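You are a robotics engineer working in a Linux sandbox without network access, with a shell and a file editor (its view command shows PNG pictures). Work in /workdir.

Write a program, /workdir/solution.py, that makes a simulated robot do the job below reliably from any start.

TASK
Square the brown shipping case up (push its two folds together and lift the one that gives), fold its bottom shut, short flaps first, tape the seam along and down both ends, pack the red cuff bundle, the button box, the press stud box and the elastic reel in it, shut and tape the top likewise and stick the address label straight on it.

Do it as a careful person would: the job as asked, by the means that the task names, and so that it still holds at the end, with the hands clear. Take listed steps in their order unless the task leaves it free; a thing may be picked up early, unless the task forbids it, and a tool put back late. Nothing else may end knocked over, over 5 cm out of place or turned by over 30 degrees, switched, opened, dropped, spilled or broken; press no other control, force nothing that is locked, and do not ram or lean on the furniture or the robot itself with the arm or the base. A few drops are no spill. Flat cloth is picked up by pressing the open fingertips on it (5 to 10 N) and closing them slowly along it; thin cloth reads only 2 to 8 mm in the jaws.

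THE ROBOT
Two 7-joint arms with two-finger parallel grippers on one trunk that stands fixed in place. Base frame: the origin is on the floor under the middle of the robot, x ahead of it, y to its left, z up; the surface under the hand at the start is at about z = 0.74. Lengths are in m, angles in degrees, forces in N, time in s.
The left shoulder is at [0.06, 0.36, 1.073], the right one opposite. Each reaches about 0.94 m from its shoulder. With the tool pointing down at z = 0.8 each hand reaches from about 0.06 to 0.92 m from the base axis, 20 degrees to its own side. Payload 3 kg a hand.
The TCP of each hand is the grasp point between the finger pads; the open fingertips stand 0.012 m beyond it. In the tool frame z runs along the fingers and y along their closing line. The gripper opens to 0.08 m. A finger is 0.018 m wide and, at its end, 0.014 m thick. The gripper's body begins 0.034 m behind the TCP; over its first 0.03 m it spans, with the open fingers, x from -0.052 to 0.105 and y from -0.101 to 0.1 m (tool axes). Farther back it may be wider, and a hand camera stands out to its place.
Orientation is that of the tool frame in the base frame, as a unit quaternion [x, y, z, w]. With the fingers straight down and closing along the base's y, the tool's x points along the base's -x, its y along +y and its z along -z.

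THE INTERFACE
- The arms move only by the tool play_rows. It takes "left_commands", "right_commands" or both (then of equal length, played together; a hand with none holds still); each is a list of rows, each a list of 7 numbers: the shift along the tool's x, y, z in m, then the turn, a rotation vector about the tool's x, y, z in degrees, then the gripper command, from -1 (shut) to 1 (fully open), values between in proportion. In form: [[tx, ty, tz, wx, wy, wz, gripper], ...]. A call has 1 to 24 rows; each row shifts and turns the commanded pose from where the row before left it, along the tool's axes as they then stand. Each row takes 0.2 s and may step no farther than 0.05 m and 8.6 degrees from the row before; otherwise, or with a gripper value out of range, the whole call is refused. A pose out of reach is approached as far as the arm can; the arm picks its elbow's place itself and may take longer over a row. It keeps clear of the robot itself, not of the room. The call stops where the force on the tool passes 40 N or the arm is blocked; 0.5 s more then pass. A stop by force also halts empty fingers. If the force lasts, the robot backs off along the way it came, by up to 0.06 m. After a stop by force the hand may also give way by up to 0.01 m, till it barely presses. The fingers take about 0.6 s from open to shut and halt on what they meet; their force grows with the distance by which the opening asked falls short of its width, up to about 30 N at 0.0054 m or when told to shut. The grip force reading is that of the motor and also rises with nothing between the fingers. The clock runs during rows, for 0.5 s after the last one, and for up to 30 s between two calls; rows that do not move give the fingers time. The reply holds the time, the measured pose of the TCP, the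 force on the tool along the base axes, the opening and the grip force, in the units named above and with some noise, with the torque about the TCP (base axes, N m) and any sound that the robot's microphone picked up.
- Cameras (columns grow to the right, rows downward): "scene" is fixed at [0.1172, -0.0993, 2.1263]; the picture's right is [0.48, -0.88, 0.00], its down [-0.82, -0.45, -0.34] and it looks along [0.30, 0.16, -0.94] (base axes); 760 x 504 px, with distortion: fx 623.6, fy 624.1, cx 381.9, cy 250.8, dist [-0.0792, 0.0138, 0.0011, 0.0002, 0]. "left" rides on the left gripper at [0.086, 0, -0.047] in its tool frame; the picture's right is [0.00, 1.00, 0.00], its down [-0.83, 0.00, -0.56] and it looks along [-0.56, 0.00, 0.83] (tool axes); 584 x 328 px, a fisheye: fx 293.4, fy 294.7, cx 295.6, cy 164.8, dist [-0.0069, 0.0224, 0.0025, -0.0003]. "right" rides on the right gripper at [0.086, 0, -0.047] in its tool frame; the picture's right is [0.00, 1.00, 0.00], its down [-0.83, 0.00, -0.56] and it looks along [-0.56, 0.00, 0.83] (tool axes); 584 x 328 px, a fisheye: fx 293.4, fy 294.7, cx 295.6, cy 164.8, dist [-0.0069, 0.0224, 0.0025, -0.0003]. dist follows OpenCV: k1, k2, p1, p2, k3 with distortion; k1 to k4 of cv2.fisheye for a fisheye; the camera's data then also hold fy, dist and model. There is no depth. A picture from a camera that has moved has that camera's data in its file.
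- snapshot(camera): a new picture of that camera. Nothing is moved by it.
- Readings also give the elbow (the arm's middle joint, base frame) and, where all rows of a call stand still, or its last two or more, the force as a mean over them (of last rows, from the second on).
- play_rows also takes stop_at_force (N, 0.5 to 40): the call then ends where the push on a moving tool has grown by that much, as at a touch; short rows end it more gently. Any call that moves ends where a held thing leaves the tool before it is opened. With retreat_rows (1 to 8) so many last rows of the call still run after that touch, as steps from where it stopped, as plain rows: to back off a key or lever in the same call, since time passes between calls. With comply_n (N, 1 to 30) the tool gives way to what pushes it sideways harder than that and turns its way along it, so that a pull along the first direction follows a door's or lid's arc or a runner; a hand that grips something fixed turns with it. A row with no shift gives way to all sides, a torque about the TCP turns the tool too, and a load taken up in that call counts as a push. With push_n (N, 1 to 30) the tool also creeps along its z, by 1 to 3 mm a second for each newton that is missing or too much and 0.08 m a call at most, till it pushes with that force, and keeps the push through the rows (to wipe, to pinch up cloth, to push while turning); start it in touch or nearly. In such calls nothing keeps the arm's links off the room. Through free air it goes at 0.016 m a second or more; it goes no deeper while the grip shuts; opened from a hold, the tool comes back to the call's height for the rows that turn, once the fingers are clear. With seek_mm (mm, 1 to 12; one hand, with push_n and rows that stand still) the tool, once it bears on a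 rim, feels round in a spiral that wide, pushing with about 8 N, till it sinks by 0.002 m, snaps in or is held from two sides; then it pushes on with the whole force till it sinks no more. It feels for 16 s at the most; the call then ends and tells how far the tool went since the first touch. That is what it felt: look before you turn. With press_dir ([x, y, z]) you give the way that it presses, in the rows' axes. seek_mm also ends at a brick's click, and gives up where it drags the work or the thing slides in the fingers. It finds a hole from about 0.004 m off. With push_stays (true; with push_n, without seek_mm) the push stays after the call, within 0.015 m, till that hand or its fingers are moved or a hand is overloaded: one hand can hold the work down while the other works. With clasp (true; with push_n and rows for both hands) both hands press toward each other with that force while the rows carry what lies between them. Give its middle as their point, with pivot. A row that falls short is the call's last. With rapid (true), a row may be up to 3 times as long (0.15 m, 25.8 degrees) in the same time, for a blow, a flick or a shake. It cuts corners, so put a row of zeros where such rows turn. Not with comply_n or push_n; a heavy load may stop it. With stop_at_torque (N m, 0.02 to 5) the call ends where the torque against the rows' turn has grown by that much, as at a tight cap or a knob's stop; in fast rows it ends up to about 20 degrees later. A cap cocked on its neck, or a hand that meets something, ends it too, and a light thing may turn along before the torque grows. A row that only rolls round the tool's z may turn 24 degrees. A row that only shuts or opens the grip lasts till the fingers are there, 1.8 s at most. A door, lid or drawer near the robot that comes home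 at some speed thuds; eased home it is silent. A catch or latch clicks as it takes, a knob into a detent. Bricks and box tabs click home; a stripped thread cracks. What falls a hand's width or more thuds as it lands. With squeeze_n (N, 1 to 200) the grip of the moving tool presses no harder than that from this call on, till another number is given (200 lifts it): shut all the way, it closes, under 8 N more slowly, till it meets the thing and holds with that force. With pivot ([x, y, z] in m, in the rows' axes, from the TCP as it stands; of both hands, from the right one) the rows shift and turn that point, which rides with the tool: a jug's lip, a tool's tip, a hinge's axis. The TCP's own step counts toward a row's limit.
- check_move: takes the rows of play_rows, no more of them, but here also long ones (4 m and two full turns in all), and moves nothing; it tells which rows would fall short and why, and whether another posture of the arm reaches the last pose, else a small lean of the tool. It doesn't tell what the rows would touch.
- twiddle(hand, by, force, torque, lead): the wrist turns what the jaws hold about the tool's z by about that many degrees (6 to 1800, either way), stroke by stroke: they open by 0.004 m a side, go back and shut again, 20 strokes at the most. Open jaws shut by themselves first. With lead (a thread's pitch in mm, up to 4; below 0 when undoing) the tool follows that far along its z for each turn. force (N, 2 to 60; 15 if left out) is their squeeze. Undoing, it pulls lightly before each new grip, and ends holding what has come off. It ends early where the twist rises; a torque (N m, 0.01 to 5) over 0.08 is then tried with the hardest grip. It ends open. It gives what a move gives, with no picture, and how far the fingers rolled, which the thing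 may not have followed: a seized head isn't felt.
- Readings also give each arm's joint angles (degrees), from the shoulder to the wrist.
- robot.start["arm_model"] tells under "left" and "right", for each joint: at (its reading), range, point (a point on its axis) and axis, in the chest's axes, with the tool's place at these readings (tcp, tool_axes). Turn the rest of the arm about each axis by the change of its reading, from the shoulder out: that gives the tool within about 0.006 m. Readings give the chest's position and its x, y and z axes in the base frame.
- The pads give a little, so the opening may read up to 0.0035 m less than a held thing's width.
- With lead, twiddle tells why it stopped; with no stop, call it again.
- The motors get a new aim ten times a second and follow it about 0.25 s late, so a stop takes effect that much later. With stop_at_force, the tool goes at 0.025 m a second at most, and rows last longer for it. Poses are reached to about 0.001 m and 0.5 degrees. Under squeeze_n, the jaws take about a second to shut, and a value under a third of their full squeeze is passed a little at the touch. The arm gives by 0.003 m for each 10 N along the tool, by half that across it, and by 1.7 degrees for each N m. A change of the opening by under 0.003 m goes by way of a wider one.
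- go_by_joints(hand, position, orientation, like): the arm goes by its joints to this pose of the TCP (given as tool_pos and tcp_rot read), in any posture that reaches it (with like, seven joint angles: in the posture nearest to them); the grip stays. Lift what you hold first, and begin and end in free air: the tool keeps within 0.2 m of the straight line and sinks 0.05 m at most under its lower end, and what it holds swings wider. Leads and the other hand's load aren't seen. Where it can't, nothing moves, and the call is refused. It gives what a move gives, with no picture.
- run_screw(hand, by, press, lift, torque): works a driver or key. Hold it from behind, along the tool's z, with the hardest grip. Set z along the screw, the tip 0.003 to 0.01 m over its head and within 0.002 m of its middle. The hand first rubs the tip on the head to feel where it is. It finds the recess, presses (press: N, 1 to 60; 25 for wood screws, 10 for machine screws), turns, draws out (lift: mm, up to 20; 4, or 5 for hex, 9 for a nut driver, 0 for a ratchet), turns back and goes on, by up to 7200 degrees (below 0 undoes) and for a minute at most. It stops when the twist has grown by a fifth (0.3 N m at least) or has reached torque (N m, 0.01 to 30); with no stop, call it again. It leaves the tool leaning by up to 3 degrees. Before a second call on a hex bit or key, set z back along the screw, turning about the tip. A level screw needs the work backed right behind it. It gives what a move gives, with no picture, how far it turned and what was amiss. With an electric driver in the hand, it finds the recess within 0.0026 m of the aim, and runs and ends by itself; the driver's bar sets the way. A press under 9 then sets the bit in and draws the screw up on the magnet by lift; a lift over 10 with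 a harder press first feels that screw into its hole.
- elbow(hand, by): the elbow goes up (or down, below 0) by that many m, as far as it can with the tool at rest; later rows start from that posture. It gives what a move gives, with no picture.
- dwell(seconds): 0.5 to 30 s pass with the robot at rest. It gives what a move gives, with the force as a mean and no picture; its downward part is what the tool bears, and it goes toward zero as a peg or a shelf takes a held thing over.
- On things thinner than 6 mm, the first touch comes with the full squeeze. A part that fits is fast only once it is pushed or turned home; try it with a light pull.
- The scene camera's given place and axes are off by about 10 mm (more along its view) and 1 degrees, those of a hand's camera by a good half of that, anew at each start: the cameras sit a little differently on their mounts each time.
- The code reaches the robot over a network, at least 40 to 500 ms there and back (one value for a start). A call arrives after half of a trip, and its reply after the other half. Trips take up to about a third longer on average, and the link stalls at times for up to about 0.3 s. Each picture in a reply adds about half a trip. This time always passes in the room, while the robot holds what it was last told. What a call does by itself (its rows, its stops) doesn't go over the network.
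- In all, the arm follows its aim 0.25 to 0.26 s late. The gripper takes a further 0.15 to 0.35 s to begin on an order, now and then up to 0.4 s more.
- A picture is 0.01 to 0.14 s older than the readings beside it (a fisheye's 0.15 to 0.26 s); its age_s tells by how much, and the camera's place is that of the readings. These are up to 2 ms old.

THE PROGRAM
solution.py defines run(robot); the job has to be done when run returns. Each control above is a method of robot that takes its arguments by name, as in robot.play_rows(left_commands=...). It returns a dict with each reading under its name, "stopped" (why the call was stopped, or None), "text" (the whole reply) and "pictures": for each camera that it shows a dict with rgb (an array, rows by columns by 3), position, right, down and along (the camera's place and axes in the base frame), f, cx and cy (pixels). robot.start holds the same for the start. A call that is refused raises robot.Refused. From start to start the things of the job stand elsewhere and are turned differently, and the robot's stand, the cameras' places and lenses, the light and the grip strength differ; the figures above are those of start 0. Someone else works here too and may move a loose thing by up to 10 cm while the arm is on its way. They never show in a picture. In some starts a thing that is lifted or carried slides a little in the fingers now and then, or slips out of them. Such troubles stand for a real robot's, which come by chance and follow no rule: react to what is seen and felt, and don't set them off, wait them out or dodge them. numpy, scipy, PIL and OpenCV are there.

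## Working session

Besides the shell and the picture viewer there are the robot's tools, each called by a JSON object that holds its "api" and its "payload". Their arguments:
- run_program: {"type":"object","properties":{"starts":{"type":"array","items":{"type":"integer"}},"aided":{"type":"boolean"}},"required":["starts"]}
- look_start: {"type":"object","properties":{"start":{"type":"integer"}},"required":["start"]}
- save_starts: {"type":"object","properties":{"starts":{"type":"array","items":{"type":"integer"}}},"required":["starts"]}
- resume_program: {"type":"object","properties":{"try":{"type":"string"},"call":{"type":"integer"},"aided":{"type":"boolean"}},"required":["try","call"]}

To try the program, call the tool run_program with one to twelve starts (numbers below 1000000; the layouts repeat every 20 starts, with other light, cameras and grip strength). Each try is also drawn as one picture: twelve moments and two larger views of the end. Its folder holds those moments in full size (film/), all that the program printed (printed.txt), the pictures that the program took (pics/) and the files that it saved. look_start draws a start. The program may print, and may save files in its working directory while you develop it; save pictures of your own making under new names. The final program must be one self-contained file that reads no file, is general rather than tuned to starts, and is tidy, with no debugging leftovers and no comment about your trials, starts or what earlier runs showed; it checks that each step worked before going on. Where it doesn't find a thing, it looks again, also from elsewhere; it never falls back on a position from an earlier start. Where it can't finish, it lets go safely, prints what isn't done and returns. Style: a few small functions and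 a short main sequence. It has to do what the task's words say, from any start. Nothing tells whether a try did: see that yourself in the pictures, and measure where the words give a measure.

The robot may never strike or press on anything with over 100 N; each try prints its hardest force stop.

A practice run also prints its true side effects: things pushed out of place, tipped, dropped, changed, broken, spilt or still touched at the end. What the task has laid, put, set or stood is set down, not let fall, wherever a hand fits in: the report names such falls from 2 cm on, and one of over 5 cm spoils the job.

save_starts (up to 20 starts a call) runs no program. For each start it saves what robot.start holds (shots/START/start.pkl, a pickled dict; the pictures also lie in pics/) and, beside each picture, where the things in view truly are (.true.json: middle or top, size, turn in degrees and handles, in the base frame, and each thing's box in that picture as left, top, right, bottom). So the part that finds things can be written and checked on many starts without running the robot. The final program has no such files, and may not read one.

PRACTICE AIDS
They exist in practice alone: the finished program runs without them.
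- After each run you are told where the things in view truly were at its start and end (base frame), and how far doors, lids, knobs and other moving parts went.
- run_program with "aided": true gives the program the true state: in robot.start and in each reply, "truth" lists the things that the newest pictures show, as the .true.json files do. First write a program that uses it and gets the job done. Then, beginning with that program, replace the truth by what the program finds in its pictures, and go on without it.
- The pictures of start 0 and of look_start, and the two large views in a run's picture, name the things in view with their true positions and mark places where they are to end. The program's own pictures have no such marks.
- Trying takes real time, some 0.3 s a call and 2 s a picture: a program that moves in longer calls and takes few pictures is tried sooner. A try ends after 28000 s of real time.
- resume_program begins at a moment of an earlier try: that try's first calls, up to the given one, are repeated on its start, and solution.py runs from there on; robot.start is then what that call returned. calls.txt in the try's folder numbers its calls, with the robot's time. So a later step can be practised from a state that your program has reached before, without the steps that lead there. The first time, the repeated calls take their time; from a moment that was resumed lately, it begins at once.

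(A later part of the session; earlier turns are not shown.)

{"api": "run_program", "payload": {"starts": [40,42,47,55,53,45,49,58], "aided": true}}

```text
start 40: the program ran to its end; ended at 666 s after 303 calls; force stops 0; side effects: none; picture: runs/048_start40/film.png
truly, at the start (base frame, m): brown shipping case middle [0.533, 0.014, 0.742], turned -86.0 degrees; red cuff bundle middle [0.605, 0.292, 0.762], turned -173.0 degrees; brown shipping case inside top [0.488, 0.01, 0.818], turned -86.0 degrees; button box middle [0.593, 0.42, 0.762], turned -89.0 degrees; press stud box middle [0.509, 0.412, 0.764], turned -81.0 degrees; elastic reel middle [0.52, 0.277, 0.766], turned -175.0 degrees; address label middle [0.751, -0.3, 0.815], turned -90.0 degrees; brown shipping case back top flap middle [0.632, -0.13, 0.751], turned to 0.0 degrees (shut 90.0, open 0.0); brown shipping case back wall middle [0.543, -0.136, 0.751], turned to 178.0 degrees (shut 90.0, open 0.0); label feeder middle [0.777, -0.3, 0.777], turned -90.0 degrees; brown shipping case back bottom flap middle [0.454, -0.142, 0.751], turned to 0.0 degrees (shut 90.0, open 0.0); grey trims tray middle [0.558, 0.346, 0.748], turned -175.0 degrees; brown shipping case front top flap middle [0.621, 0.02, 0.742], turned to 0.0 degrees (shut 90.0, open 0.0); brown shipping case left top flap middle [0.615, 0.055, 0.748], turned to 0.0 degrees (shut 90.0, open 0.0); brown shipping case left wall middle [0.53, 0.049, 0.748], turned to 2.0 degrees (shut 90.0, open 0.0); shipping case leaflet middle [0.857, 0.07, 0.873], turned -90.0 degrees
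truly, at the end (base frame, m): brown shipping case middle [0.602, -0.028, 0.792], turned -137.0 degrees; red cuff bundle middle [0.596, 0.092, 0.765], turned -136.0 degrees; brown shipping case inside top [0.55, 0.028, 0.748], turned -137.0 degrees; button box middle [0.593, 0.42, 0.762], turned -89.0 degrees; press stud box middle [0.509, 0.412, 0.764], turned -81.0 degrees; elastic reel middle [0.52, 0.277, 0.766], turned -175.0 degrees; address label middle [0.751, -0.3, 0.815], turned -90.0 degrees; grey trims tray middle [0.558, 0.346, 0.748], turned -175.0 degrees; brown shipping case left top flap middle [0.655, 0.127, 0.857], turned to -61.7 degrees (shut 90.0, open 0.0); brown shipping case left wall middle [0.631, 0.104, 0.792], turned to 89.5 degrees (shut 90.0, open 0.0); brown shipping case back top flap middle [0.472, 0.109, 0.858], turned to -67.7 degrees (shut 90.0, open 0.0); brown shipping case back wall middle [0.497, 0.084, 0.792], turned to 90.5 degrees (shut 90.0, open 0.0); brown shipping case left bottom flap middle [0.603, 0.078, 0.745], turned to 89.7 degrees (shut 90.0, open 0.0); red tape gun middle [0.55, -0.466, 0.769], turned 0.0 degrees; brown shipping case back bottom flap middle [0.523, 0.056, 0.742], turned to 90.0 degrees (shut 90.0, open 0.0); shipping case leaflet middle [0.857, 0.07, 0.873], turned -90.0 degrees
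truly, parts that move: brown shipping case back top flap turns from 90 (shut) to 0 (open) degrees: 0 at the start, -113.7 to 1.4 on the way, -67.7 at the end; brown shipping case back wall turns from 90 (shut) to 0 (open) degrees: 178 at the start, 45 to 178 on the way, 90.5 at the end; brown shipping case back bottom flap turns from 90 (shut) to 0 (open) degrees: 0 at the start, -104 to 90.3 on the way, 90 at the end; brown shipping case front top flap turns from 90 (shut) to 0 (open) degrees: 0 at the start, -118.9 to 1.4 on the way, -71 at the end; brown shipping case left top flap turns from 90 (shut) to 0 (open) degrees: 0 at the start, -110.1 to 0 on the way, -61.7 at the end; brown shipping case left wall turns from 90 (shut) to 0 (open) degrees: 2 at the start, 2 to 135 on the way, 89.5 at the end; brown shipping case front bottom flap turns from 90 (shut) to 0 (open) degrees: 0 at the start, -104 to 90.3 on the way, 90 at the end; brown shipping case left bottom flap turns from 90 (shut) to 0 (open) degrees: 0 at the start, 0 to 137.8 on the way, 89.7 at the end

start 42: the program ran to its end; ended at 283 s after 116 calls; force stops 0; side effects: parcel back bottom is still touched; parcel front bottom is still touched; picture: runs/048_start42/film.png
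truly, at the start (base frame, m): brown shipping case middle [0.454, 0.087, 0.742], turned -54.0 degrees; red cuff bundle middle [0.48, 0.381, 0.762], turned 73.0 degrees; brown shipping case inside top [0.418, 0.061, 0.818], turned -54.0 degrees; button box middle [0.602, 0.34, 0.762], turned 157.0 degrees; press stud box middle [0.629, 0.421, 0.764], turned 165.0 degrees; elastic reel middle [0.501, 0.465, 0.766], turned 71.0 degrees; address label middle [0.713, -0.165, 0.815], turned -55.0 degrees; brown shipping case back wall middle [0.542, -0.034, 0.751], turned to 178.0 degrees (shut 90.0, open 0.0); brown shipping case back top flap middle [0.614, 0.018, 0.751], turned to 0.0 degrees (shut 90.0, open 0.0); brown shipping case back bottom flap middle [0.47, -0.086, 0.751], turned to 0.0 degrees (shut 90.0, open 0.0); brown shipping case left wall middle [0.433, 0.116, 0.748], turned to 2.0 degrees (shut 90.0, open 0.0); brown shipping case front top flap middle [0.526, 0.139, 0.742], turned to 0.0 degrees (shut 90.0, open 0.0); brown shipping case front bottom flap middle [0.382, 0.035, 0.742], turned to 0.0 degrees (shut 90.0, open 0.0); grey trims tray middle [0.549, 0.402, 0.748], turned 71.0 degrees; brown shipping case left top flap middle [0.502, 0.165, 0.748], turned to 0.0 degrees (shut 90.0, open 0.0); brown shipping case left bottom flap middle [0.365, 0.066, 0.748], turned to 0.0 degrees (shut 90.0, open 0.0)
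truly, at the end (base frame, m): brown shipping case middle [0.523, 0.051, 0.866], turned -136.0 degrees; red cuff bundle middle [0.48, 0.381, 0.762], turned 73.0 degrees; brown shipping case inside top [0.577, -0.004, 0.911], turned -136.0 degrees; button box middle [0.602, 0.34, 0.762], turned 157.0 degrees; press stud box middle [0.629, 0.421, 0.764], turned 165.0 degrees; elastic reel middle [0.501, 0.465, 0.766], turned 71.0 degrees; address label middle [0.713, -0.165, 0.815], turned -55.0 degrees; brown shipping case back bottom flap middle [0.619, -0.047, 0.951], turned to 25.8 degrees (shut 90.0, open 0.0); brown shipping case front bottom flap middle [0.535, 0.039, 0.951], turned to 26.5 degrees (shut 90.0, open 0.0); brown shipping case back wall middle [0.63, -0.059, 0.866], turned to 90.1 degrees (shut 90.0, open 0.0); brown shipping case left bottom flap middle [0.63, 0.047, 0.917], turned to 83.8 degrees (shut 90.0, open 0.0); brown shipping case right bottom flap middle [0.524, -0.056, 0.917], turned to 83.7 degrees (shut 90.0, open 0.0); brown shipping case left wall middle [0.657, 0.074, 0.866], turned to 89.9 degrees (shut 90.0, open 0.0); brown shipping case right wall middle [0.497, -0.082, 0.866], turned to 89.9 degrees (shut 90.0, open 0.0); brown shipping case back top flap middle [0.63, -0.059, 0.778], turned to 1.1 degrees (shut 90.0, open 0.0); brown shipping case front top flap middle [0.523, 0.051, 0.778], turned to -0.8 degrees (shut 90.0, open 0.0)
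truly, parts that move: brown shipping case back wall turns from 90 (shut) to 0 (open) degrees: 178 at the start, 45 to 178 on the way, 90.1 at the end; brown shipping case back top flap turns from 90 (shut) to 0 (open) degrees: 0 at the start, -1.2 to 1.1 on the way, 1.1 at the end; brown shipping case back bottom flap turns from 90 (shut) to 0 (open) degrees: 0 at the start, -103.2 to 25.8 on the way, 25.8 at the end; brown shipping case left wall turns from 90 (shut) to 0 (open) degrees: 2 at the start, 2 to 135 on the way, 89.9 at the end; brown shipping case front top flap turns from 90 (shut) to 0 (open) degrees: 0 at the start, -0.8 to 3.1 on the way, -0.8 at the end; brown shipping case front bottom flap turns from 90 (shut) to 0 (open) degrees: 0 at the start, -105.8 to 26.5 on the way, 26.5 at the end; brown shipping case left top flap turns from 90 (shut) to 0 (open) degrees: 0 at the start, -1.4 to 0 on the way, -1.2 at the end; brown shipping case left bottom flap turns from 90 (shut) to 0 (open) degrees: 0 at the start, 0 to 136.7 on the way, 83.8 at the end

start 47: the program ran to its end; ended at 287 s after 120 calls; force stops 0; side effects: trims tray was pushed out of place; parcel back bottom is still touched; parcel front bottom is still touched; picture: runs/048_start47/film.png
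truly, at the start (base frame, m): brown shipping case middle [0.504, -0.179, 0.742], turned -78.0 degrees; red cuff bundle middle [0.62, 0.134, 0.762], turned -101.0 degrees; brown shipping case inside top [0.461, -0.189, 0.818], turned -78.0 degrees; button box middle [0.495, 0.162, 0.762], turned -17.0 degrees; press stud box middle [0.476, 0.08, 0.764], turned -9.0 degrees; elastic reel middle [0.607, 0.048, 0.766], turned -103.0 degrees; address label middle [0.788, -0.35, 0.815], turned -97.0 degrees; grey trims tray middle [0.554, 0.106, 0.748], turned -103.0 degrees; brown shipping case back wall middle [0.537, -0.326, 0.751], turned to 178.0 degrees (shut 90.0, open 0.0); brown shipping case back top flap middle [0.623, -0.307, 0.751], turned to 0.0 degrees (shut 90.0, open 0.0); brown shipping case back bottom flap middle [0.45, -0.345, 0.751], turned to 0.0 degrees (shut 90.0, open 0.0); brown shipping case left wall middle [0.497, -0.145, 0.748], turned to 2.0 degrees (shut 90.0, open 0.0); brown shipping case front top flap middle [0.591, -0.16, 0.742], turned to 0.0 degrees (shut 90.0, open 0.0); brown shipping case front bottom flap middle [0.418, -0.199, 0.742], turned to 0.0 degrees (shut 90.0, open 0.0); brown shipping case left top flap middle [0.58, -0.127, 0.748], turned to 0.0 degrees (shut 90.0, open 0.0); brown shipping case left bottom flap middle [0.414, -0.163, 0.748], turned to 0.0 degrees (shut 90.0, open 0.0)
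truly, at the end (base frame, m): brown shipping case middle [0.544, -0.239, 0.866], turned -44.0 degrees; red cuff bundle middle [0.549, 0.102, 0.762], turned -121.0 degrees; brown shipping case inside top [0.598, -0.184, 0.911], turned -44.0 degrees; button box middle [0.442, 0.172, 0.762], turned -37.0 degrees; press stud box middle [0.396, 0.101, 0.764], turned -29.0 degrees; elastic reel middle [0.509, 0.027, 0.766], turned -123.0 degrees; address label middle [0.788, -0.35, 0.815], turned -97.0 degrees; brown shipping case back bottom flap middle [0.639, -0.141, 0.951], turned to 27.3 degrees (shut 90.0, open 0.0); brown shipping case front bottom flap middle [0.557, -0.226, 0.951], turned to 28.6 degrees (shut 90.0, open 0.0); brown shipping case back wall middle [0.651, -0.128, 0.866], turned to 90.0 degrees (shut 90.0, open 0.0); brown shipping case left bottom flap middle [0.544, -0.133, 0.917], turned to 84.1 degrees (shut 90.0, open 0.0); brown shipping case right bottom flap middle [0.651, -0.235, 0.917], turned to 84.3 degrees (shut 90.0, open 0.0); brown shipping case left wall middle [0.517, -0.106, 0.866], turned to 90.0 degrees (shut 90.0, open 0.0); brown shipping case right wall middle [0.678, -0.261, 0.866], turned to 90.0 degrees (shut 90.0, open 0.0); brown shipping case front top flap middle [0.544, -0.239, 0.778], turned to 0.4 degrees (shut 90.0, open 0.0); brown shipping case right top flap middle [0.678, -0.261, 0.782], turned to 1.0 degrees (shut 90.0, open 0.0)
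truly, parts that move: brown shipping case back wall turns from 90 (shut) to 0 (open) degrees: 178 at the start, 45 to 178 on the way, 90 at the end; brown shipping case back top flap turns from 90 (shut) to 0 (open) degrees: 0 at the start, -1.1 to 1.3 on the way, 1.1 at the end; brown shipping case back bottom flap turns from 90 (shut) to 0 (open) degrees: 0 at the start, -102.3 to 27.3 on the way, 27.3 at the end; brown shipping case left wall turns from 90 (shut) to 0 (open) degrees: 2 at the start, 2 to 135 on the way, 90 at the end; brown shipping case front top flap turns from 90 (shut) to 0 (open) degrees: 0 at the start, -0.5 to 1.9 on the way, 0.4 at the end; brown shipping case front bottom flap turns from 90 (shut) to 0 (open) degrees: 0 at the start, -106.2 to 28.6 on the way, 28.6 at the end; brown shipping case left top flap turns from 90 (shut) to 0 (open) degrees: 0 at the start, -1.4 to 0 on the way, -0.8 at the end; brown shipping case left bottom flap turns from 90 (shut) to 0 (open) degrees: 0 at the start, 0 to 137.1 on the way, 84.1 at the end

start 55: the program ran to its end; ended at 636 s after 282 calls; force stops 0; side effects: none; picture: runs/048_start55/film.png
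truly, at the start (base frame, m): brown shipping case middle [0.522, 0.045, 0.742], turned -101.0 degrees; red cuff bundle middle [0.52, 0.424, 0.762], turned 75.0 degrees; brown shipping case inside top [0.478, 0.053, 0.818], turned -101.0 degrees; button box middle [0.642, 0.388, 0.762], turned 159.0 degrees; press stud box middle [0.666, 0.469, 0.764], turned 167.0 degrees; elastic reel middle [0.537, 0.509, 0.766], turned 73.0 degrees; address label middle [0.853, -0.194, 0.815], turned -78.0 degrees; brown shipping case back top flap middle [0.581, -0.119, 0.751], turned to 0.0 degrees (shut 90.0, open 0.0); brown shipping case front top flap middle [0.609, 0.029, 0.742], turned to 0.0 degrees (shut 90.0, open 0.0); brown shipping case left top flap middle [0.612, 0.064, 0.748], turned to 0.0 degrees (shut 90.0, open 0.0); brown shipping case back wall middle [0.494, -0.102, 0.751], turned to 178.0 degrees (shut 90.0, open 0.0); brown shipping case left wall middle [0.529, 0.08, 0.748], turned to 2.0 degrees (shut 90.0, open 0.0); grey trims tray middle [0.587, 0.448, 0.748], turned 73.0 degrees; brown shipping case back bottom flap middle [0.407, -0.086, 0.751], turned to 0.0 degrees (shut 90.0, open 0.0); brown shipping case front bottom flap middle [0.435, 0.062, 0.742], turned to 0.0 degrees (shut 90.0, open 0.0); brown shipping case left bottom flap middle [0.445, 0.095, 0.748], turned to 0.0 degrees (shut 90.0, open 0.0)
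truly, at the end (base frame, m): brown shipping case middle [0.552, 0.166, 0.792], turned 44.0 degrees; red cuff bundle middle [0.65, 0.172, 0.765], turned 42.0 degrees; brown shipping case inside top [0.606, 0.111, 0.748], turned 44.0 degrees; button box middle [0.642, 0.388, 0.762], turned 159.0 degrees; press stud box middle [0.666, 0.469, 0.764], turned 167.0 degrees; elastic reel middle [0.537, 0.509, 0.766], turned 73.0 degrees; address label middle [0.853, -0.194, 0.815], turned -78.0 degrees; grey trims tray middle [0.587, 0.448, 0.748], turned 73.0 degrees; brown shipping case right top flap middle [0.71, 0.212, 0.857], turned to -62.4 degrees (shut 90.0, open 0.0); brown shipping case right wall middle [0.686, 0.189, 0.792], turned to 89.9 degrees (shut 90.0, open 0.0); brown shipping case front top flap middle [0.527, 0.191, 0.856], turned to -69.7 degrees (shut 90.0, open 0.0); brown shipping case right bottom flap middle [0.658, 0.162, 0.745], turned to 89.7 degrees (shut 90.0, open 0.0); brown shipping case front bottom flap middle [0.579, 0.138, 0.742], turned to 90.0 degrees (shut 90.0, open 0.0); shipping case leaflet middle [0.911, 0.192, 0.873], turned -92.0 degrees; brown shipping case back bottom flap middle [0.633, 0.083, 0.742], turned to 90.0 degrees (shut 90.0, open 0.0); brown shipping case back wall middle [0.659, 0.056, 0.792], turned to 90.1 degrees (shut 90.0, open 0.0)
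truly, parts that move: brown shipping case back top flap turns from 90 (shut) to 0 (open) degrees: 0 at the start, -114.4 to 1.8 on the way, -68.3 at the end; brown shipping case front top flap turns from 90 (shut) to 0 (open) degrees: 0 at the start, -116.8 to 2.1 on the way, -69.7 at the end; brown shipping case left top flap turns from 90 (shut) to 0 (open) degrees: 0 at the start, -110.4 to 0 on the way, -61.9 at the end; brown shipping case back wall turns from 90 (shut) to 0 (open) degrees: 178 at the start, 45 to 178 on the way, 90.1 at the end; brown shipping case left wall turns from 90 (shut) to 0 (open) degrees: 2 at the start, 2 to 135 on the way, 89.9 at the end; brown shipping case back bottom flap turns from 90 (shut) to 0 (open) degrees: 0 at the start, -102.3 to 90.3 on the way, 90 at the end; brown shipping case front bottom flap turns from 90 (shut) to 0 (open) degrees: 0 at the start, -104.4 to 90.3 on the way, 90 at the end; brown shipping case left bottom flap turns from 90 (shut) to 0 (open) degrees: 0 at the start, 0 to 135.6 on the way, 89.7 at the end

start 53: the program ran to its end; ended at 256 s after 106 calls; force stops 0; side effects: none; picture: runs/048_start53/film.png
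truly, at the start (base frame, m): brown shipping case middle [0.603, -0.003, 0.742], turned -72.0 degrees; red cuff bundle middle [0.703, 0.307, 0.762], turned -95.0 degrees; brown shipping case inside top [0.56, -0.017, 0.818], turned -72.0 degrees; button box middle [0.576, 0.323, 0.762], turned -11.0 degrees; press stud box middle [0.565, 0.238, 0.764], turned -3.0 degrees; elastic reel middle [0.699, 0.22, 0.766], turned -97.0 degrees; address label middle [0.916, -0.2, 0.815], turned -56.0 degrees; brown shipping case back bottom flap middle [0.564, -0.173, 0.751], turned to 0.0 degrees (shut 90.0, open 0.0); brown shipping case back wall middle [0.648, -0.146, 0.751], turned to 178.0 degrees (shut 90.0, open 0.0); brown shipping case front bottom flap middle [0.518, -0.03, 0.742], turned to 0.0 degrees (shut 90.0, open 0.0); brown shipping case left bottom flap middle [0.511, 0.004, 0.748], turned to 0.0 degrees (shut 90.0, open 0.0); brown shipping case left wall middle [0.592, 0.03, 0.748], turned to 2.0 degrees (shut 90.0, open 0.0); brown shipping case back top flap middle [0.733, -0.119, 0.751], turned to 0.0 degrees (shut 90.0, open 0.0); brown shipping case front top flap middle [0.688, 0.024, 0.742], turned to 0.0 degrees (shut 90.0, open 0.0); grey trims tray middle [0.64, 0.272, 0.748], turned -97.0 degrees; brown shipping case left top flap middle [0.673, 0.056, 0.748], turned to 0.0 degrees (shut 90.0, open 0.0)
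truly, at the end (base frame, m): brown shipping case middle [0.548, -0.028, 0.866], turned -61.0 degrees; red cuff bundle middle [0.703, 0.307, 0.762], turned -95.0 degrees; brown shipping case inside top [0.615, 0.01, 0.911], turned -61.0 degrees; button box middle [0.576, 0.323, 0.762], turned -11.0 degrees; press stud box middle [0.565, 0.238, 0.764], turned -3.0 degrees; elastic reel middle [0.699, 0.22, 0.766], turned -97.0 degrees; address label middle [0.916, -0.2, 0.815], turned -56.0 degrees; brown shipping case front bottom flap middle [0.52, -0.044, 0.938], turned to -57.1 degrees (shut 90.0, open 0.0); brown shipping case back bottom flap middle [0.71, 0.061, 0.939], turned to -55.6 degrees (shut 90.0, open 0.0); brown shipping case left bottom flap middle [0.579, 0.073, 0.917], turned to 85.1 degrees (shut 90.0, open 0.0); brown shipping case right bottom flap middle [0.652, -0.055, 0.918], turned to 82.1 degrees (shut 90.0, open 0.0); brown shipping case back wall middle [0.683, 0.046, 0.866], turned to 90.9 degrees (shut 90.0, open 0.0); brown shipping case left wall middle [0.561, 0.106, 0.866], turned to 89.1 degrees (shut 90.0, open 0.0); brown shipping case right wall middle [0.67, -0.089, 0.866], turned to 89.1 degrees (shut 90.0, open 0.0); brown shipping case front top flap middle [0.549, -0.028, 0.778], turned to 1.2 degrees (shut 90.0, open 0.0); brown shipping case back top flap middle [0.683, 0.045, 0.778], turned to 0.4 degrees (shut 90.0, open 0.0)
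truly, parts that move: brown shipping case back bottom flap turns from 90 (shut) to 0 (open) degrees: 0 at the start, -102.8 to 0 on the way, -55.6 at the end; brown shipping case back wall turns from 90 (shut) to 0 (open) degrees: 178 at the start, 45.1 to 178 on the way, 90.9 at the end; brown shipping case front bottom flap turns from 90 (shut) to 0 (open) degrees: 0 at the start, -105.2 to 0.2 on the way, -57.1 at the end; brown shipping case left bottom flap turns from 90 (shut) to 0 (open) degrees: 0 at the start, 0 to 140.4 on the way, 85.1 at the end; brown shipping case left wall turns from 90 (shut) to 0 (open) degrees: 2 at the start, 2 to 134.9 on the way, 89.1 at the end; brown shipping case back top flap turns from 90 (shut) to 0 (open) degrees: 0 at the start, -1.3 to 0.6 on the way, 0.4 at the end; brown shipping case front top flap turns from 90 (shut) to 0 (open) degrees: 0 at the start, -0.1 to 1.5 on the way, 1.2 at the end; brown shipping case left top flap turns from 90 (shut) to 0 (open) degrees: 0 at the start, -1.3 to 0 on the way, -1.2 at the end

start 45: the program ran to its end; ended at 107 s after 49 calls; force stops 1, the hardest at 40 N; side effects: parcel back bottom is still touched; picture: runs/048_start45/film.png
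truly, at the start (base frame, m): brown shipping case middle [0.459, -0.061, 0.742], turned -95.0 degrees; red cuff bundle middle [0.417, 0.316, 0.762], turned -4.0 degrees; brown shipping case inside top [0.414, -0.058, 0.818], turned -95.0 degrees; button box middle [0.403, 0.189, 0.762], turned 80.0 degrees; press stud box middle [0.488, 0.18, 0.764], turned 88.0 degrees; elastic reel middle [0.503, 0.314, 0.766], turned -6.0 degrees; address label middle [0.744, -0.197, 0.815], turned -90.0 degrees; brown shipping case front top flap middle [0.547, -0.068, 0.742], turned to 0.0 degrees (shut 90.0, open 0.0); grey trims tray middle [0.453, 0.254, 0.748], turned -6.0 degrees; brown shipping case left top flap middle [0.546, -0.033, 0.748], turned to 0.0 degrees (shut 90.0, open 0.0); brown shipping case back top flap middle [0.535, -0.218, 0.751], turned to 0.0 degrees (shut 90.0, open 0.0); brown shipping case left wall middle [0.461, -0.026, 0.748], turned to 2.0 degrees (shut 90.0, open 0.0); brown shipping case back wall middle [0.446, -0.211, 0.751], turned to 178.0 degrees (shut 90.0, open 0.0); label feeder middle [0.77, -0.197, 0.777], turned -90.0 degrees; shipping case leaflet middle [0.774, 0.164, 0.873], turned -82.0 degrees; brown shipping case left bottom flap middle [0.377, -0.019, 0.748], turned to 0.0 degrees (shut 90.0, open 0.0)
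truly, at the end (base frame, m): brown shipping case middle [0.617, 0.061, 0.867], turned -90.0 degrees; red cuff bundle middle [0.417, 0.316, 0.762], turned -4.0 degrees; brown shipping case inside top [0.694, 0.061, 0.912], turned -90.0 degrees; button box middle [0.403, 0.189, 0.762], turned 80.0 degrees; press stud box middle [0.488, 0.18, 0.764], turned 88.0 degrees; elastic reel middle [0.503, 0.314, 0.766], turned -6.0 degrees; address label middle [0.744, -0.197, 0.815], turned -90.0 degrees; brown shipping case back bottom flap middle [0.662, -0.084, 0.956], turned to -0.3 degrees (shut 90.0, open 0.0); brown shipping case right bottom flap middle [0.637, -0.122, 0.951], turned to -1.2 degrees (shut 90.0, open 0.0); brown shipping case back wall middle [0.663, -0.083, 0.867], turned to 164.0 degrees (shut 90.0, open 0.0); brown shipping case front bottom flap middle [0.617, 0.06, 0.956], turned to 0.0 degrees (shut 90.0, open 0.0); brown shipping case right wall middle [0.639, -0.122, 0.867], turned to 16.0 degrees (shut 90.0, open 0.0); brown shipping case left wall middle [0.642, 0.099, 0.867], turned to 16.0 degrees (shut 90.0, open 0.0); brown shipping case left bottom flap middle [0.641, 0.099, 0.952], turned to 0.0 degrees (shut 90.0, open 0.0); shipping case leaflet middle [0.776, 0.165, 0.873], turned -82.0 degrees; brown shipping case left top flap middle [0.643, 0.1, 0.782], turned to -1.4 degrees (shut 90.0, open 0.0)
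truly, parts that move: brown shipping case front top flap turns from 90 (shut) to 0 (open) degrees: 0 at the start, 0 to 0.1 on the way, 0.1 at the end; brown shipping case left top flap turns from 90 (shut) to 0 (open) degrees: 0 at the start, -1.4 to 0 on the way, -1.4 at the end; brown shipping case back top flap turns from 90 (shut) to 0 (open) degrees: 0 at the start, -0.5 to 0 on the way, -0.5 at the end; brown shipping case left wall turns from 90 (shut) to 0 (open) degrees: 2 at the start, 2 to 52.2 on the way, 16 at the end; brown shipping case back wall turns from 90 (shut) to 0 (open) degrees: 178 at the start, 127.8 to 178 on the way, 164 at the end; brown shipping case left bottom flap turns from 90 (shut) to 0 (open) degrees: 0 at the start, 0 to 0 on the way, 0 at the end; brown shipping case back bottom flap turns from 90 (shut) to 0 (open) degrees: 0 at the start, -11.8 to 0 on the way, -0.3 at the end; brown shipping case front bottom flap turns from 90 (shut) to 0 (open) degrees: 0 at the start, 0 to 0 on the way, 0 at the end

start 49: the program ran to its end; ended at 632 s after 296 calls; force stops 0; side effects: none; picture: runs/048_start49/film.png
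truly, at the start (base frame, m): brown shipping case middle [0.586, 0.205, 0.742], turned -87.0 degrees; red cuff bundle middle [0.454, 0.423, 0.762], turned 112.0 degrees; brown shipping case inside top [0.541, 0.203, 0.818], turned -87.0 degrees; button box middle [0.574, 0.467, 0.762], turned -164.0 degrees; press stud box middle [0.545, 0.546, 0.764], turned -156.0 degrees; elastic reel middle [0.418, 0.501, 0.766], turned 110.0 degrees; address label middle [0.764, -0.12, 0.815], turned -86.0 degrees; brown shipping case back bottom flap middle [0.505, 0.051, 0.751], turned to 0.0 degrees (shut 90.0, open 0.0); brown shipping case right bottom flap middle [0.51, 0.016, 0.744], turned to -0.0 degrees (shut 90.0, open 0.0); brown shipping case back wall middle [0.593, 0.055, 0.751], turned to 178.0 degrees (shut 90.0, open 0.0); brown shipping case right wall middle [0.595, 0.02, 0.744], turned to 2.0 degrees (shut 90.0, open 0.0); grey trims tray middle [0.494, 0.482, 0.748], turned 110.0 degrees; brown shipping case front bottom flap middle [0.497, 0.201, 0.742], turned to 0.0 degrees (shut 90.0, open 0.0); brown shipping case left bottom flap middle [0.499, 0.236, 0.748], turned to 0.0 degrees (shut 90.0, open 0.0); brown shipping case back top flap middle [0.682, 0.06, 0.751], turned to 0.0 degrees (shut 90.0, open 0.0); brown shipping case right top flap middle [0.68, 0.024, 0.744], turned to -0.0 degrees (shut 90.0, open 0.0)
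truly, at the end (base frame, m): brown shipping case middle [0.461, 0.125, 0.792], turned 30.0 degrees; red cuff bundle middle [0.555, 0.105, 0.765], turned 28.0 degrees; button box middle [0.574, 0.467, 0.762], turned -164.0 degrees; press stud box middle [0.545, 0.546, 0.764], turned -156.0 degrees; elastic reel middle [0.418, 0.501, 0.766], turned 110.0 degrees; address label middle [0.764, -0.12, 0.815], turned -86.0 degrees; grey trims tray middle [0.494, 0.482, 0.748], turned 110.0 degrees; brown shipping case front top flap middle [0.443, 0.156, 0.856], turned to -70.7 degrees (shut 90.0, open 0.0); brown shipping case right top flap middle [0.625, 0.132, 0.857], turned to -61.6 degrees (shut 90.0, open 0.0); brown shipping case right wall middle [0.596, 0.115, 0.792], turned to 89.8 degrees (shut 90.0, open 0.0); brown shipping case right bottom flap middle [0.563, 0.096, 0.745], turned to 89.7 degrees (shut 90.0, open 0.0); red tape gun middle [0.546, -0.323, 0.769], turned -4.0 degrees; shipping case leaflet middle [0.877, 0.201, 0.873], turned -75.0 degrees; brown shipping case front bottom flap middle [0.48, 0.092, 0.742], turned to 90.0 degrees (shut 90.0, open 0.0)
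truly, parts that move: brown shipping case back bottom flap turns from 90 (shut) to 0 (open) degrees: 0 at the start, -102.6 to 90.3 on the way, 90 at the end; brown shipping case right bottom flap turns from 90 (shut) to 0 (open) degrees: -0 at the start, -1.2 to 137.3 on the way, 89.7 at the end; brown shipping case back wall turns from 90 (shut) to 0 (open) degrees: 178 at the start, 45 to 178 on the way, 90.2 at the end; brown shipping case right wall turns from 90 (shut) to 0 (open) degrees: 2 at the start, 2 to 89.9 on the way, 89.8 at the end; brown shipping case front bottom flap turns from 90 (shut) to 0 (open) degrees: 0 at the start, -104.1 to 90.3 on the way, 90 at the end; brown shipping case left bottom flap turns from 90 (shut) to 0 (open) degrees: 0 at the start, 0 to 137.7 on the way, 89.7 at the end; brown shipping case back top flap turns from 90 (shut) to 0 (open) degrees: 0 at the start, -114.1 to 1.6 on the way, -68.1 at the end; brown shipping case right top flap turns from 90 (shut) to 0 (open) degrees: -0 at the start, -110.3 to 0.8 on the way, -61.6 at the end

start 58: the program ran to its end; ended at 268 s after 116 calls; force stops 0; side effects: parcel back bottom is still touched; parcel front bottom is still touched; picture: runs/048_start58/film.png
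truly, at the start (base frame, m): brown shipping case middle [0.509, -0.11, 0.742], turned -73.0 degrees; red cuff bundle middle [0.613, 0.259, 0.762], turned -4.0 degrees; brown shipping case inside top [0.467, -0.123, 0.818], turned -73.0 degrees; button box middle [0.599, 0.132, 0.762], turned 80.0 degrees; press stud box middle [0.684, 0.122, 0.764], turned 88.0 degrees; elastic reel middle [0.7, 0.256, 0.766], turned -6.0 degrees; address label middle [0.798, -0.282, 0.815], turned -110.0 degrees; grey trims tray middle [0.649, 0.197, 0.748], turned -6.0 degrees; brown shipping case back wall middle [0.553, -0.253, 0.751], turned to 178.0 degrees (shut 90.0, open 0.0); brown shipping case back top flap middle [0.638, -0.227, 0.751], turned to 0.0 degrees (shut 90.0, open 0.0); brown shipping case back bottom flap middle [0.468, -0.279, 0.751], turned to 0.0 degrees (shut 90.0, open 0.0); brown shipping case front top flap middle [0.594, -0.084, 0.742], turned to 0.0 degrees (shut 90.0, open 0.0); brown shipping case left wall middle [0.499, -0.076, 0.748], turned to 2.0 degrees (shut 90.0, open 0.0); brown shipping case left top flap middle [0.58, -0.052, 0.748], turned to 0.0 degrees (shut 90.0, open 0.0); brown shipping case front bottom flap middle [0.424, -0.136, 0.742], turned to 0.0 degrees (shut 90.0, open 0.0); brown shipping case left bottom flap middle [0.418, -0.101, 0.748], turned to 0.0 degrees (shut 90.0, open 0.0)
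truly, at the end (base frame, m): brown shipping case middle [0.541, -0.186, 0.866], turned -45.0 degrees; red cuff bundle middle [0.613, 0.259, 0.762], turned -4.0 degrees; brown shipping case inside top [0.596, -0.132, 0.911], turned -45.0 degrees; button box middle [0.599, 0.132, 0.762], turned 80.0 degrees; press stud box middle [0.684, 0.122, 0.764], turned 88.0 degrees; elastic reel middle [0.7, 0.256, 0.766], turned -6.0 degrees; address label middle [0.798, -0.282, 0.815], turned -110.0 degrees; brown shipping case front bottom flap middle [0.553, -0.175, 0.952], turned to 24.8 degrees (shut 90.0, open 0.0); brown shipping case back bottom flap middle [0.64, -0.087, 0.953], turned to 20.5 degrees (shut 90.0, open 0.0); brown shipping case back wall middle [0.65, -0.078, 0.866], turned to 89.8 degrees (shut 90.0, open 0.0); brown shipping case left bottom flap middle [0.544, -0.079, 0.918], turned to 82.6 degrees (shut 90.0, open 0.0); brown shipping case right bottom flap middle [0.647, -0.184, 0.917], turned to 85.0 degrees (shut 90.0, open 0.0); brown shipping case right wall middle [0.674, -0.211, 0.866], turned to 90.2 degrees (shut 90.0, open 0.0); brown shipping case left wall middle [0.517, -0.052, 0.866], turned to 90.2 degrees (shut 90.0, open 0.0); brown shipping case front top flap middle [0.541, -0.187, 0.778], turned to -0.5 degrees (shut 90.0, open 0.0); brown shipping case right top flap middle [0.674, -0.211, 0.782], turned to 0.9 degrees (shut 90.0, open 0.0)
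truly, parts that move: brown shipping case back wall turns from 90 (shut) to 0 (open) degrees: 178 at the start, 45 to 178 on the way, 89.8 at the end; brown shipping case back top flap turns from 90 (shut) to 0 (open) degrees: 0 at the start, -1.1 to 1.3 on the way, 1.3 at the end; brown shipping case back bottom flap turns from 90 (shut) to 0 (open) degrees: 0 at the start, -101.4 to 20.5 on the way, 20.5 at the end; brown shipping case front top flap turns from 90 (shut) to 0 (open) degrees: 0 at the start, -0.5 to 1.6 on the way, -0.5 at the end; brown shipping case left wall turns from 90 (shut) to 0 (open) degrees: 2 at the start, 2 to 135 on the way, 90.2 at the end; brown shipping case left top flap turns from 90 (shut) to 0 (open) degrees: 0 at the start, -1.3 to 0 on the way, -0.9 at the end; brown shipping case front bottom flap turns from 90 (shut) to 0 (open) degrees: 0 at the start, -105.8 to 24.8 on the way, 24.8 at the end; brown shipping case left bottom flap turns from 90 (shut) to 0 (open) degrees: 0 at the start, 0 to 135.1 on the way, 82.6 at the end
```

```bash
cd /workdir
for s in 40 55 49; do echo "=== $s"; grep -v "edges\|best of" runs/048_start$s/log.txt | cut -c1-170 | sed -n '/^#8/,$p'; done
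```

```text
=== 40
#8 tape the seam (call 116, t 299)
  case [  0.5901  -0.0468 -44.75  ] skew 89 flaps 86 46 moved 0 err [ 1.0159 -0.137 ] 0.2 |  fbof=45.9 babof=46.4 lbof=86.7 rbof=86.8 baw=90.2
  case [   0.6265    0.0381 -179.875 ] skew 89 flaps 87 45 moved 1 err [-0.9981  0.8772] 0.1 |  fbof=44.9 babof=45.4 lbof=87 rbof=87.1 baw=90.6
  refit tape gun tint 1.00 [0.    0.001 0.   ]
  refit tape gun tint 0.97 [0.002 0.001 0.   ]
    roll [ 0.     6.    -0.05  -0.002] 0 [] call 156
    roll [ 0.     6.    -0.05  -0.002] 1.5 [] call 157
    roll [ 0.     6.    -0.05  -0.002] 3 [] call 158
    roll [ 0.     6.    -0.05  -0.002] 5 [] call 159
    roll [ 0.     6.    -0.05  -0.002] 8 ['rip'] call 160
    roll [ 0.     6.    -0.05  -0.002] 9 [] call 161
    roll [ 0.     6.    -0.01  -0.002] 12 ['rip'] call 162
    roll [ 0.     6.    -0.01   0.004]  [] call 163
    roll [90.     7.    -0.1    0.006]  [] call 164
    roll [90.     7.    -0.04  -0.004]  ['rip', 'rip'] call 170
    roll [90.     7.     0.102 -0.004]  ['rip', 'rip', 'rip', 'rip', 'rip'] call 180
    roll [90.     7.     0.104  0.005]  [] call 181
    roll [180.     80.      0.015   0.007]  [] call 183
    roll [180.     80.      0.055  -0.01 ]  ['rip'] call 194
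    roll [180.     50.      0.055  -0.009]  [] call 195
    roll [180.     45.      0.055  -0.01 ]  [] call 196
    roll [180.     42.      0.055  -0.01 ]  [] call 197
    roll [180.     39.      0.055  -0.01 ]  [] call 198
    roll [180.     36.      0.055  -0.01 ]  [] call 199
    roll [180.     32.      0.055  -0.01 ]  [] call 200
    roll [180.     41.      0.05    0.025]  [] call 201
TAPE TROUBLE the tape did not go down the end
  end view 214
  no end view a pose was out of reach
#9 turn the case over (call 218, t 480)
  case [   0.6271    0.0374 -179.5   ] skew 90 flaps 90 90 moved 1 err [-1.0526  1.1342] 0.5 |  babof=90.2 fbof=90.2 rbof=89.9 lbof=89.9 baw=90.5
  case [ 0.5431 -0.0807  0.25  ] skew 90 flaps 90 90 moved 3 err [-0.8802 -1.1837] 0.2 |  babof=90.2 fbof=90.2 rbof=89.9 lbof=89.9 baw=90.5
#10 move the case (call 244, t 535)
#11 spread the long flaps (call 254, t 563)
  case [ 0.5481  0.0407 45.125 ] skew 90 flaps -0 0 moved 2 err [2.3424 0.0391] 0.1 |  baw=90.5 fbof=90.1 babof=90
#12 spread the short flaps (call 265, t 598)
  case [ 0.5511  0.0324 44.5   ] skew 90 flaps 0 -63 moved 9 err [-1.7193 -0.5012] -0.5 |  batf=-68.1 ftf=-71.4 lw=89.5 rbof=89.7 lbof=89.7
#13 park (call 276, t 621)
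  case [ 0.5485  0.0296 44.    ] skew 91 flaps -61 -71 moved 4 err [-1.6745 -0.2944] 0.0 |  batf=-67.7 ftf=-71.1 ltf=-61.7 rtf=-62.7 baw=90.5 rbof=89.7 lbof=89.7
#14 pack the red cuff bundle (call 283, t 632)
  refit red cuff bundle tint 0.60 [-0.0009  0.001   0.    ]
#15 pack the button box (call 297, t 658)
  refit button box tint -0.47 [-0.0004  0.0004 -0.25  ]
TROUBLE the button box has moved call 302 ['pack:1298', 'confirm:874', 'check:21']
end 302 665.0 grip 0.1 14.4
=== 55
#8 tape the seam (call 105, t 279)
  case [ 0.5996  0.0229 45.    ] skew 92 flaps 88 48 moved 2 err [ 0.6629 -0.8397] 0.0 |  fbof=46.8 babof=48 rbof=86.9 lbof=86.7 baw=90.2
  case [  0.6405   0.0616 179.5   ] skew 91 flaps 85 46 moved 3 err [-3.0032  0.3488] -0.5 |  fbof=45.9 babof=46.9 lbof=87.1 rbof=87 baw=89.6 batf=1.8
  refit tape gun tint 1.00 [ 0.0014 -0.      0.    ]
  refit tape gun tint 0.98 [-0.0009  0.0003  0.    ]
    roll [ 0.     6.    -0.05  -0.002] 0 [] call 145
    roll [ 0.     6.    -0.05  -0.002] 1.5 ['rip'] call 146
    roll [ 0.     6.    -0.05  -0.002] 2.5 [] call 147
    roll [ 0.     6.    -0.01  -0.002] 5.5 ['rip'] call 148
    roll [ 0.     6.    -0.01   0.004]  [] call 149
    roll [90.     7.    -0.1    0.006]  [] call 150
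    roll [90.     7.    -0.04  -0.005]  ['rip', 'rip'] call 155
    roll [90.     7.     0.102 -0.005]  ['rip', 'rip', 'rip', 'rip', 'rip'] call 165
    roll [90.     7.     0.104  0.004]  [] call 166
    roll [180.     80.      0.015   0.007]  [] call 168
    roll [180.     80.      0.055  -0.006]  ['rip'] call 175
    roll [180.     50.      0.055  -0.005]  [] call 176
    roll [180.     45.      0.055  -0.006]  [] call 177
    roll [180.     42.      0.055  -0.006]  [] call 178
    roll [180.     39.      0.055  -0.006]  ['snap'] call 179
    roll [180.     41.      0.05    0.025]  [] call 180
  end view 193
  no end view a pose was out of reach
#9 turn the case over (call 197, t 448)
  case [  0.6391   0.0629 179.375 ] skew 91 flaps 90 90 moved 2 err [-0.6318  0.6181] -1.6 |  fbof=90.2 babof=90.1 lbof=89.9 rbof=89.9 baw=90.2
  case [ 0.6386  0.0621 13.875 ] skew 92 flaps 90 90 moved 1 err [ 1.5319 -0.314 ] -1.1 |  fbof=90.2 babof=90 rbof=89.9 lbof=89.9 baw=90.2 ftf=2.1
#10 move the case (call 223, t 502)
#11 spread the long flaps (call 233, t 530)
  case [ 0.6018  0.1035 44.875 ] skew 90 flaps -0 2 moved 4 err [ 0.2245 -1.6347] -0.1 |  baw=90.1 fbof=90.1 babof=89.9 lbof=89.8
#12 spread the short flaps (call 244, t 567)
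  case [ 0.6044  0.109  44.    ] skew 92 flaps 1 -62 moved 6 err [ 5.983  -0.9122] 0.0 |  batf=-68.5 ftf=-70 lw=89.9 lbof=89.8 rbof=89.8
#13 park (call 255, t 590)
  case [ 0.6063  0.1096 43.875 ] skew 92 flaps -61 -66 moved 2 err [ 0.6429 -1.2251] -0.1 |  ftf=-69.7 batf=-68.3 ltf=-62 rtf=-62.4 baw=90.1 rbof=89.7 lbof=89.7
#14 pack the red cuff bundle (call 262, t 602)
  refit red cuff bundle tint 0.60 [0.0007 0.0012 2.    ]
#15 pack the button box (call 276, t 630)
  refit button box tint -0.29 [-0.0004  0.0004  0.25  ]
TROUBLE the button box has moved call 281 ['pack:1298', 'confirm:874', 'check:21']
end 281 635.6 grip 0.1 20.7
=== 49
#8 tape the seam (call 117, t 290)
  case [ 0.5838  0.0574 44.75  ] skew 90 flaps 88 46 moved 1 err [-0.2212  0.0432] -0.2 |  fbof=45.7 babof=46.9 rbof=86.9 lbof=86.8 baw=90.3
  case [   0.6284    0.0991 -179.75  ] skew 90 flaps 88 45 moved 2 err [-1.3731  0.4435] 0.2 |  fbof=44.5 babof=45.2 rbof=86.5 lbof=86.5 baw=90.1 batf=1.6
  refit tape gun tint 1.00 [ 0.0005  0.0005 -0.375 ]
  refit tape gun tint 0.97 [-0.0009 -0.0001 -0.    ]
    roll [ 0.     6.    -0.05  -0.002] 0 [] call 157
    roll [ 0.     6.    -0.05  -0.002] 1.5 ['rip'] call 158
    roll [ 0.     6.    -0.05  -0.002] 2.5 [] call 159
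    roll [ 0.     6.    -0.01  -0.002] 5.5 ['rip'] call 160
    roll [ 0.     6.    -0.01   0.004]  [] call 161
    roll [90.     7.    -0.1    0.006]  [] call 162
    roll [90.     7.    -0.04  -0.005]  ['rip', 'rip'] call 167
    roll [90.     7.     0.102 -0.005]  ['rip', 'rip', 'rip', 'rip', 'rip'] call 177
    roll [90.     7.     0.104  0.004]  [] call 178
    roll [180.     80.      0.015   0.007]  [] call 180
    roll [180.     80.      0.055  -0.006]  ['rip'] call 187
    roll [180.     50.      0.055  -0.005]  [] call 188
    roll [180.     45.      0.055  -0.006]  [] call 189
    roll [180.     42.      0.055  -0.006]  [] call 190
    roll [180.     39.      0.055  -0.006]  [] call 191
    roll [180.     36.      0.055  -0.006]  [] call 192
    roll [180.     32.      0.055  -0.006]  [] call 193
    roll [180.     41.      0.05    0.025]  [] call 194
TAPE TROUBLE the tape did not go down the end
  end view 207
  no end view a pose was out of reach
#9 turn the case over (call 211, t 454)
  case [   0.627     0.1011 -179.75  ] skew 92 flaps 90 90 moved 2 err [-0.0003 -0.0625] 0.2 |  fbof=90.2 babof=90.1 lbof=89.9 rbof=89.9 baw=90.2
  case [  0.5856   0.1003 -15.    ] skew 90 flaps 90 90 moved 1 err [-1.4694 -0.0702] 0.0 |  fbof=90.2 babof=90.1 rbof=89.9 lbof=89.9 baw=90.2
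#10 move the case (call 237, t 505)
#11 spread the long flaps (call 247, t 531)
  case [ 0.5024  0.0578 30.5   ] skew 90 flaps -1 1 moved 4 err [-0.9192 -0.329 ] 0.5 |  baw=90.2 fbof=90.2 babof=89.9
#12 spread the short flaps (call 258, t 566)
  case [ 0.5001  0.0598 30.5   ] skew 90 flaps 1 -63 moved 3 err [-0.5806 -1.1088] -0.5 |  batf=-68.3 ftf=-70.9 lw=89.8 lbof=89.8 rbof=89.8
#13 park (call 269, t 588)
  case [ 0.4986  0.0577 30.625 ] skew 90 flaps -59 -69 moved 3 err [-0.3063 -0.7628] 0.6 |  batf=-68.1 ftf=-70.7 rtf=-61.6 ltf=-62.2 baw=90.2 babof=90 lbof=89.8 fbof=90.1
#14 pack the red cuff bundle (call 276, t 600)
  refit red cuff bundle tint 0.59 [0.0021 0.0005 0.    ]
#15 pack the button box (call 290, t 626)
  refit button box tint -0.25 [-0.0001 -0.0013 -1.25  ]
TROUBLE the button box has moved call 295 ['pack:1298', 'confirm:874', 'check:21']
end 295 631.9 grip 0.1 17.1
```

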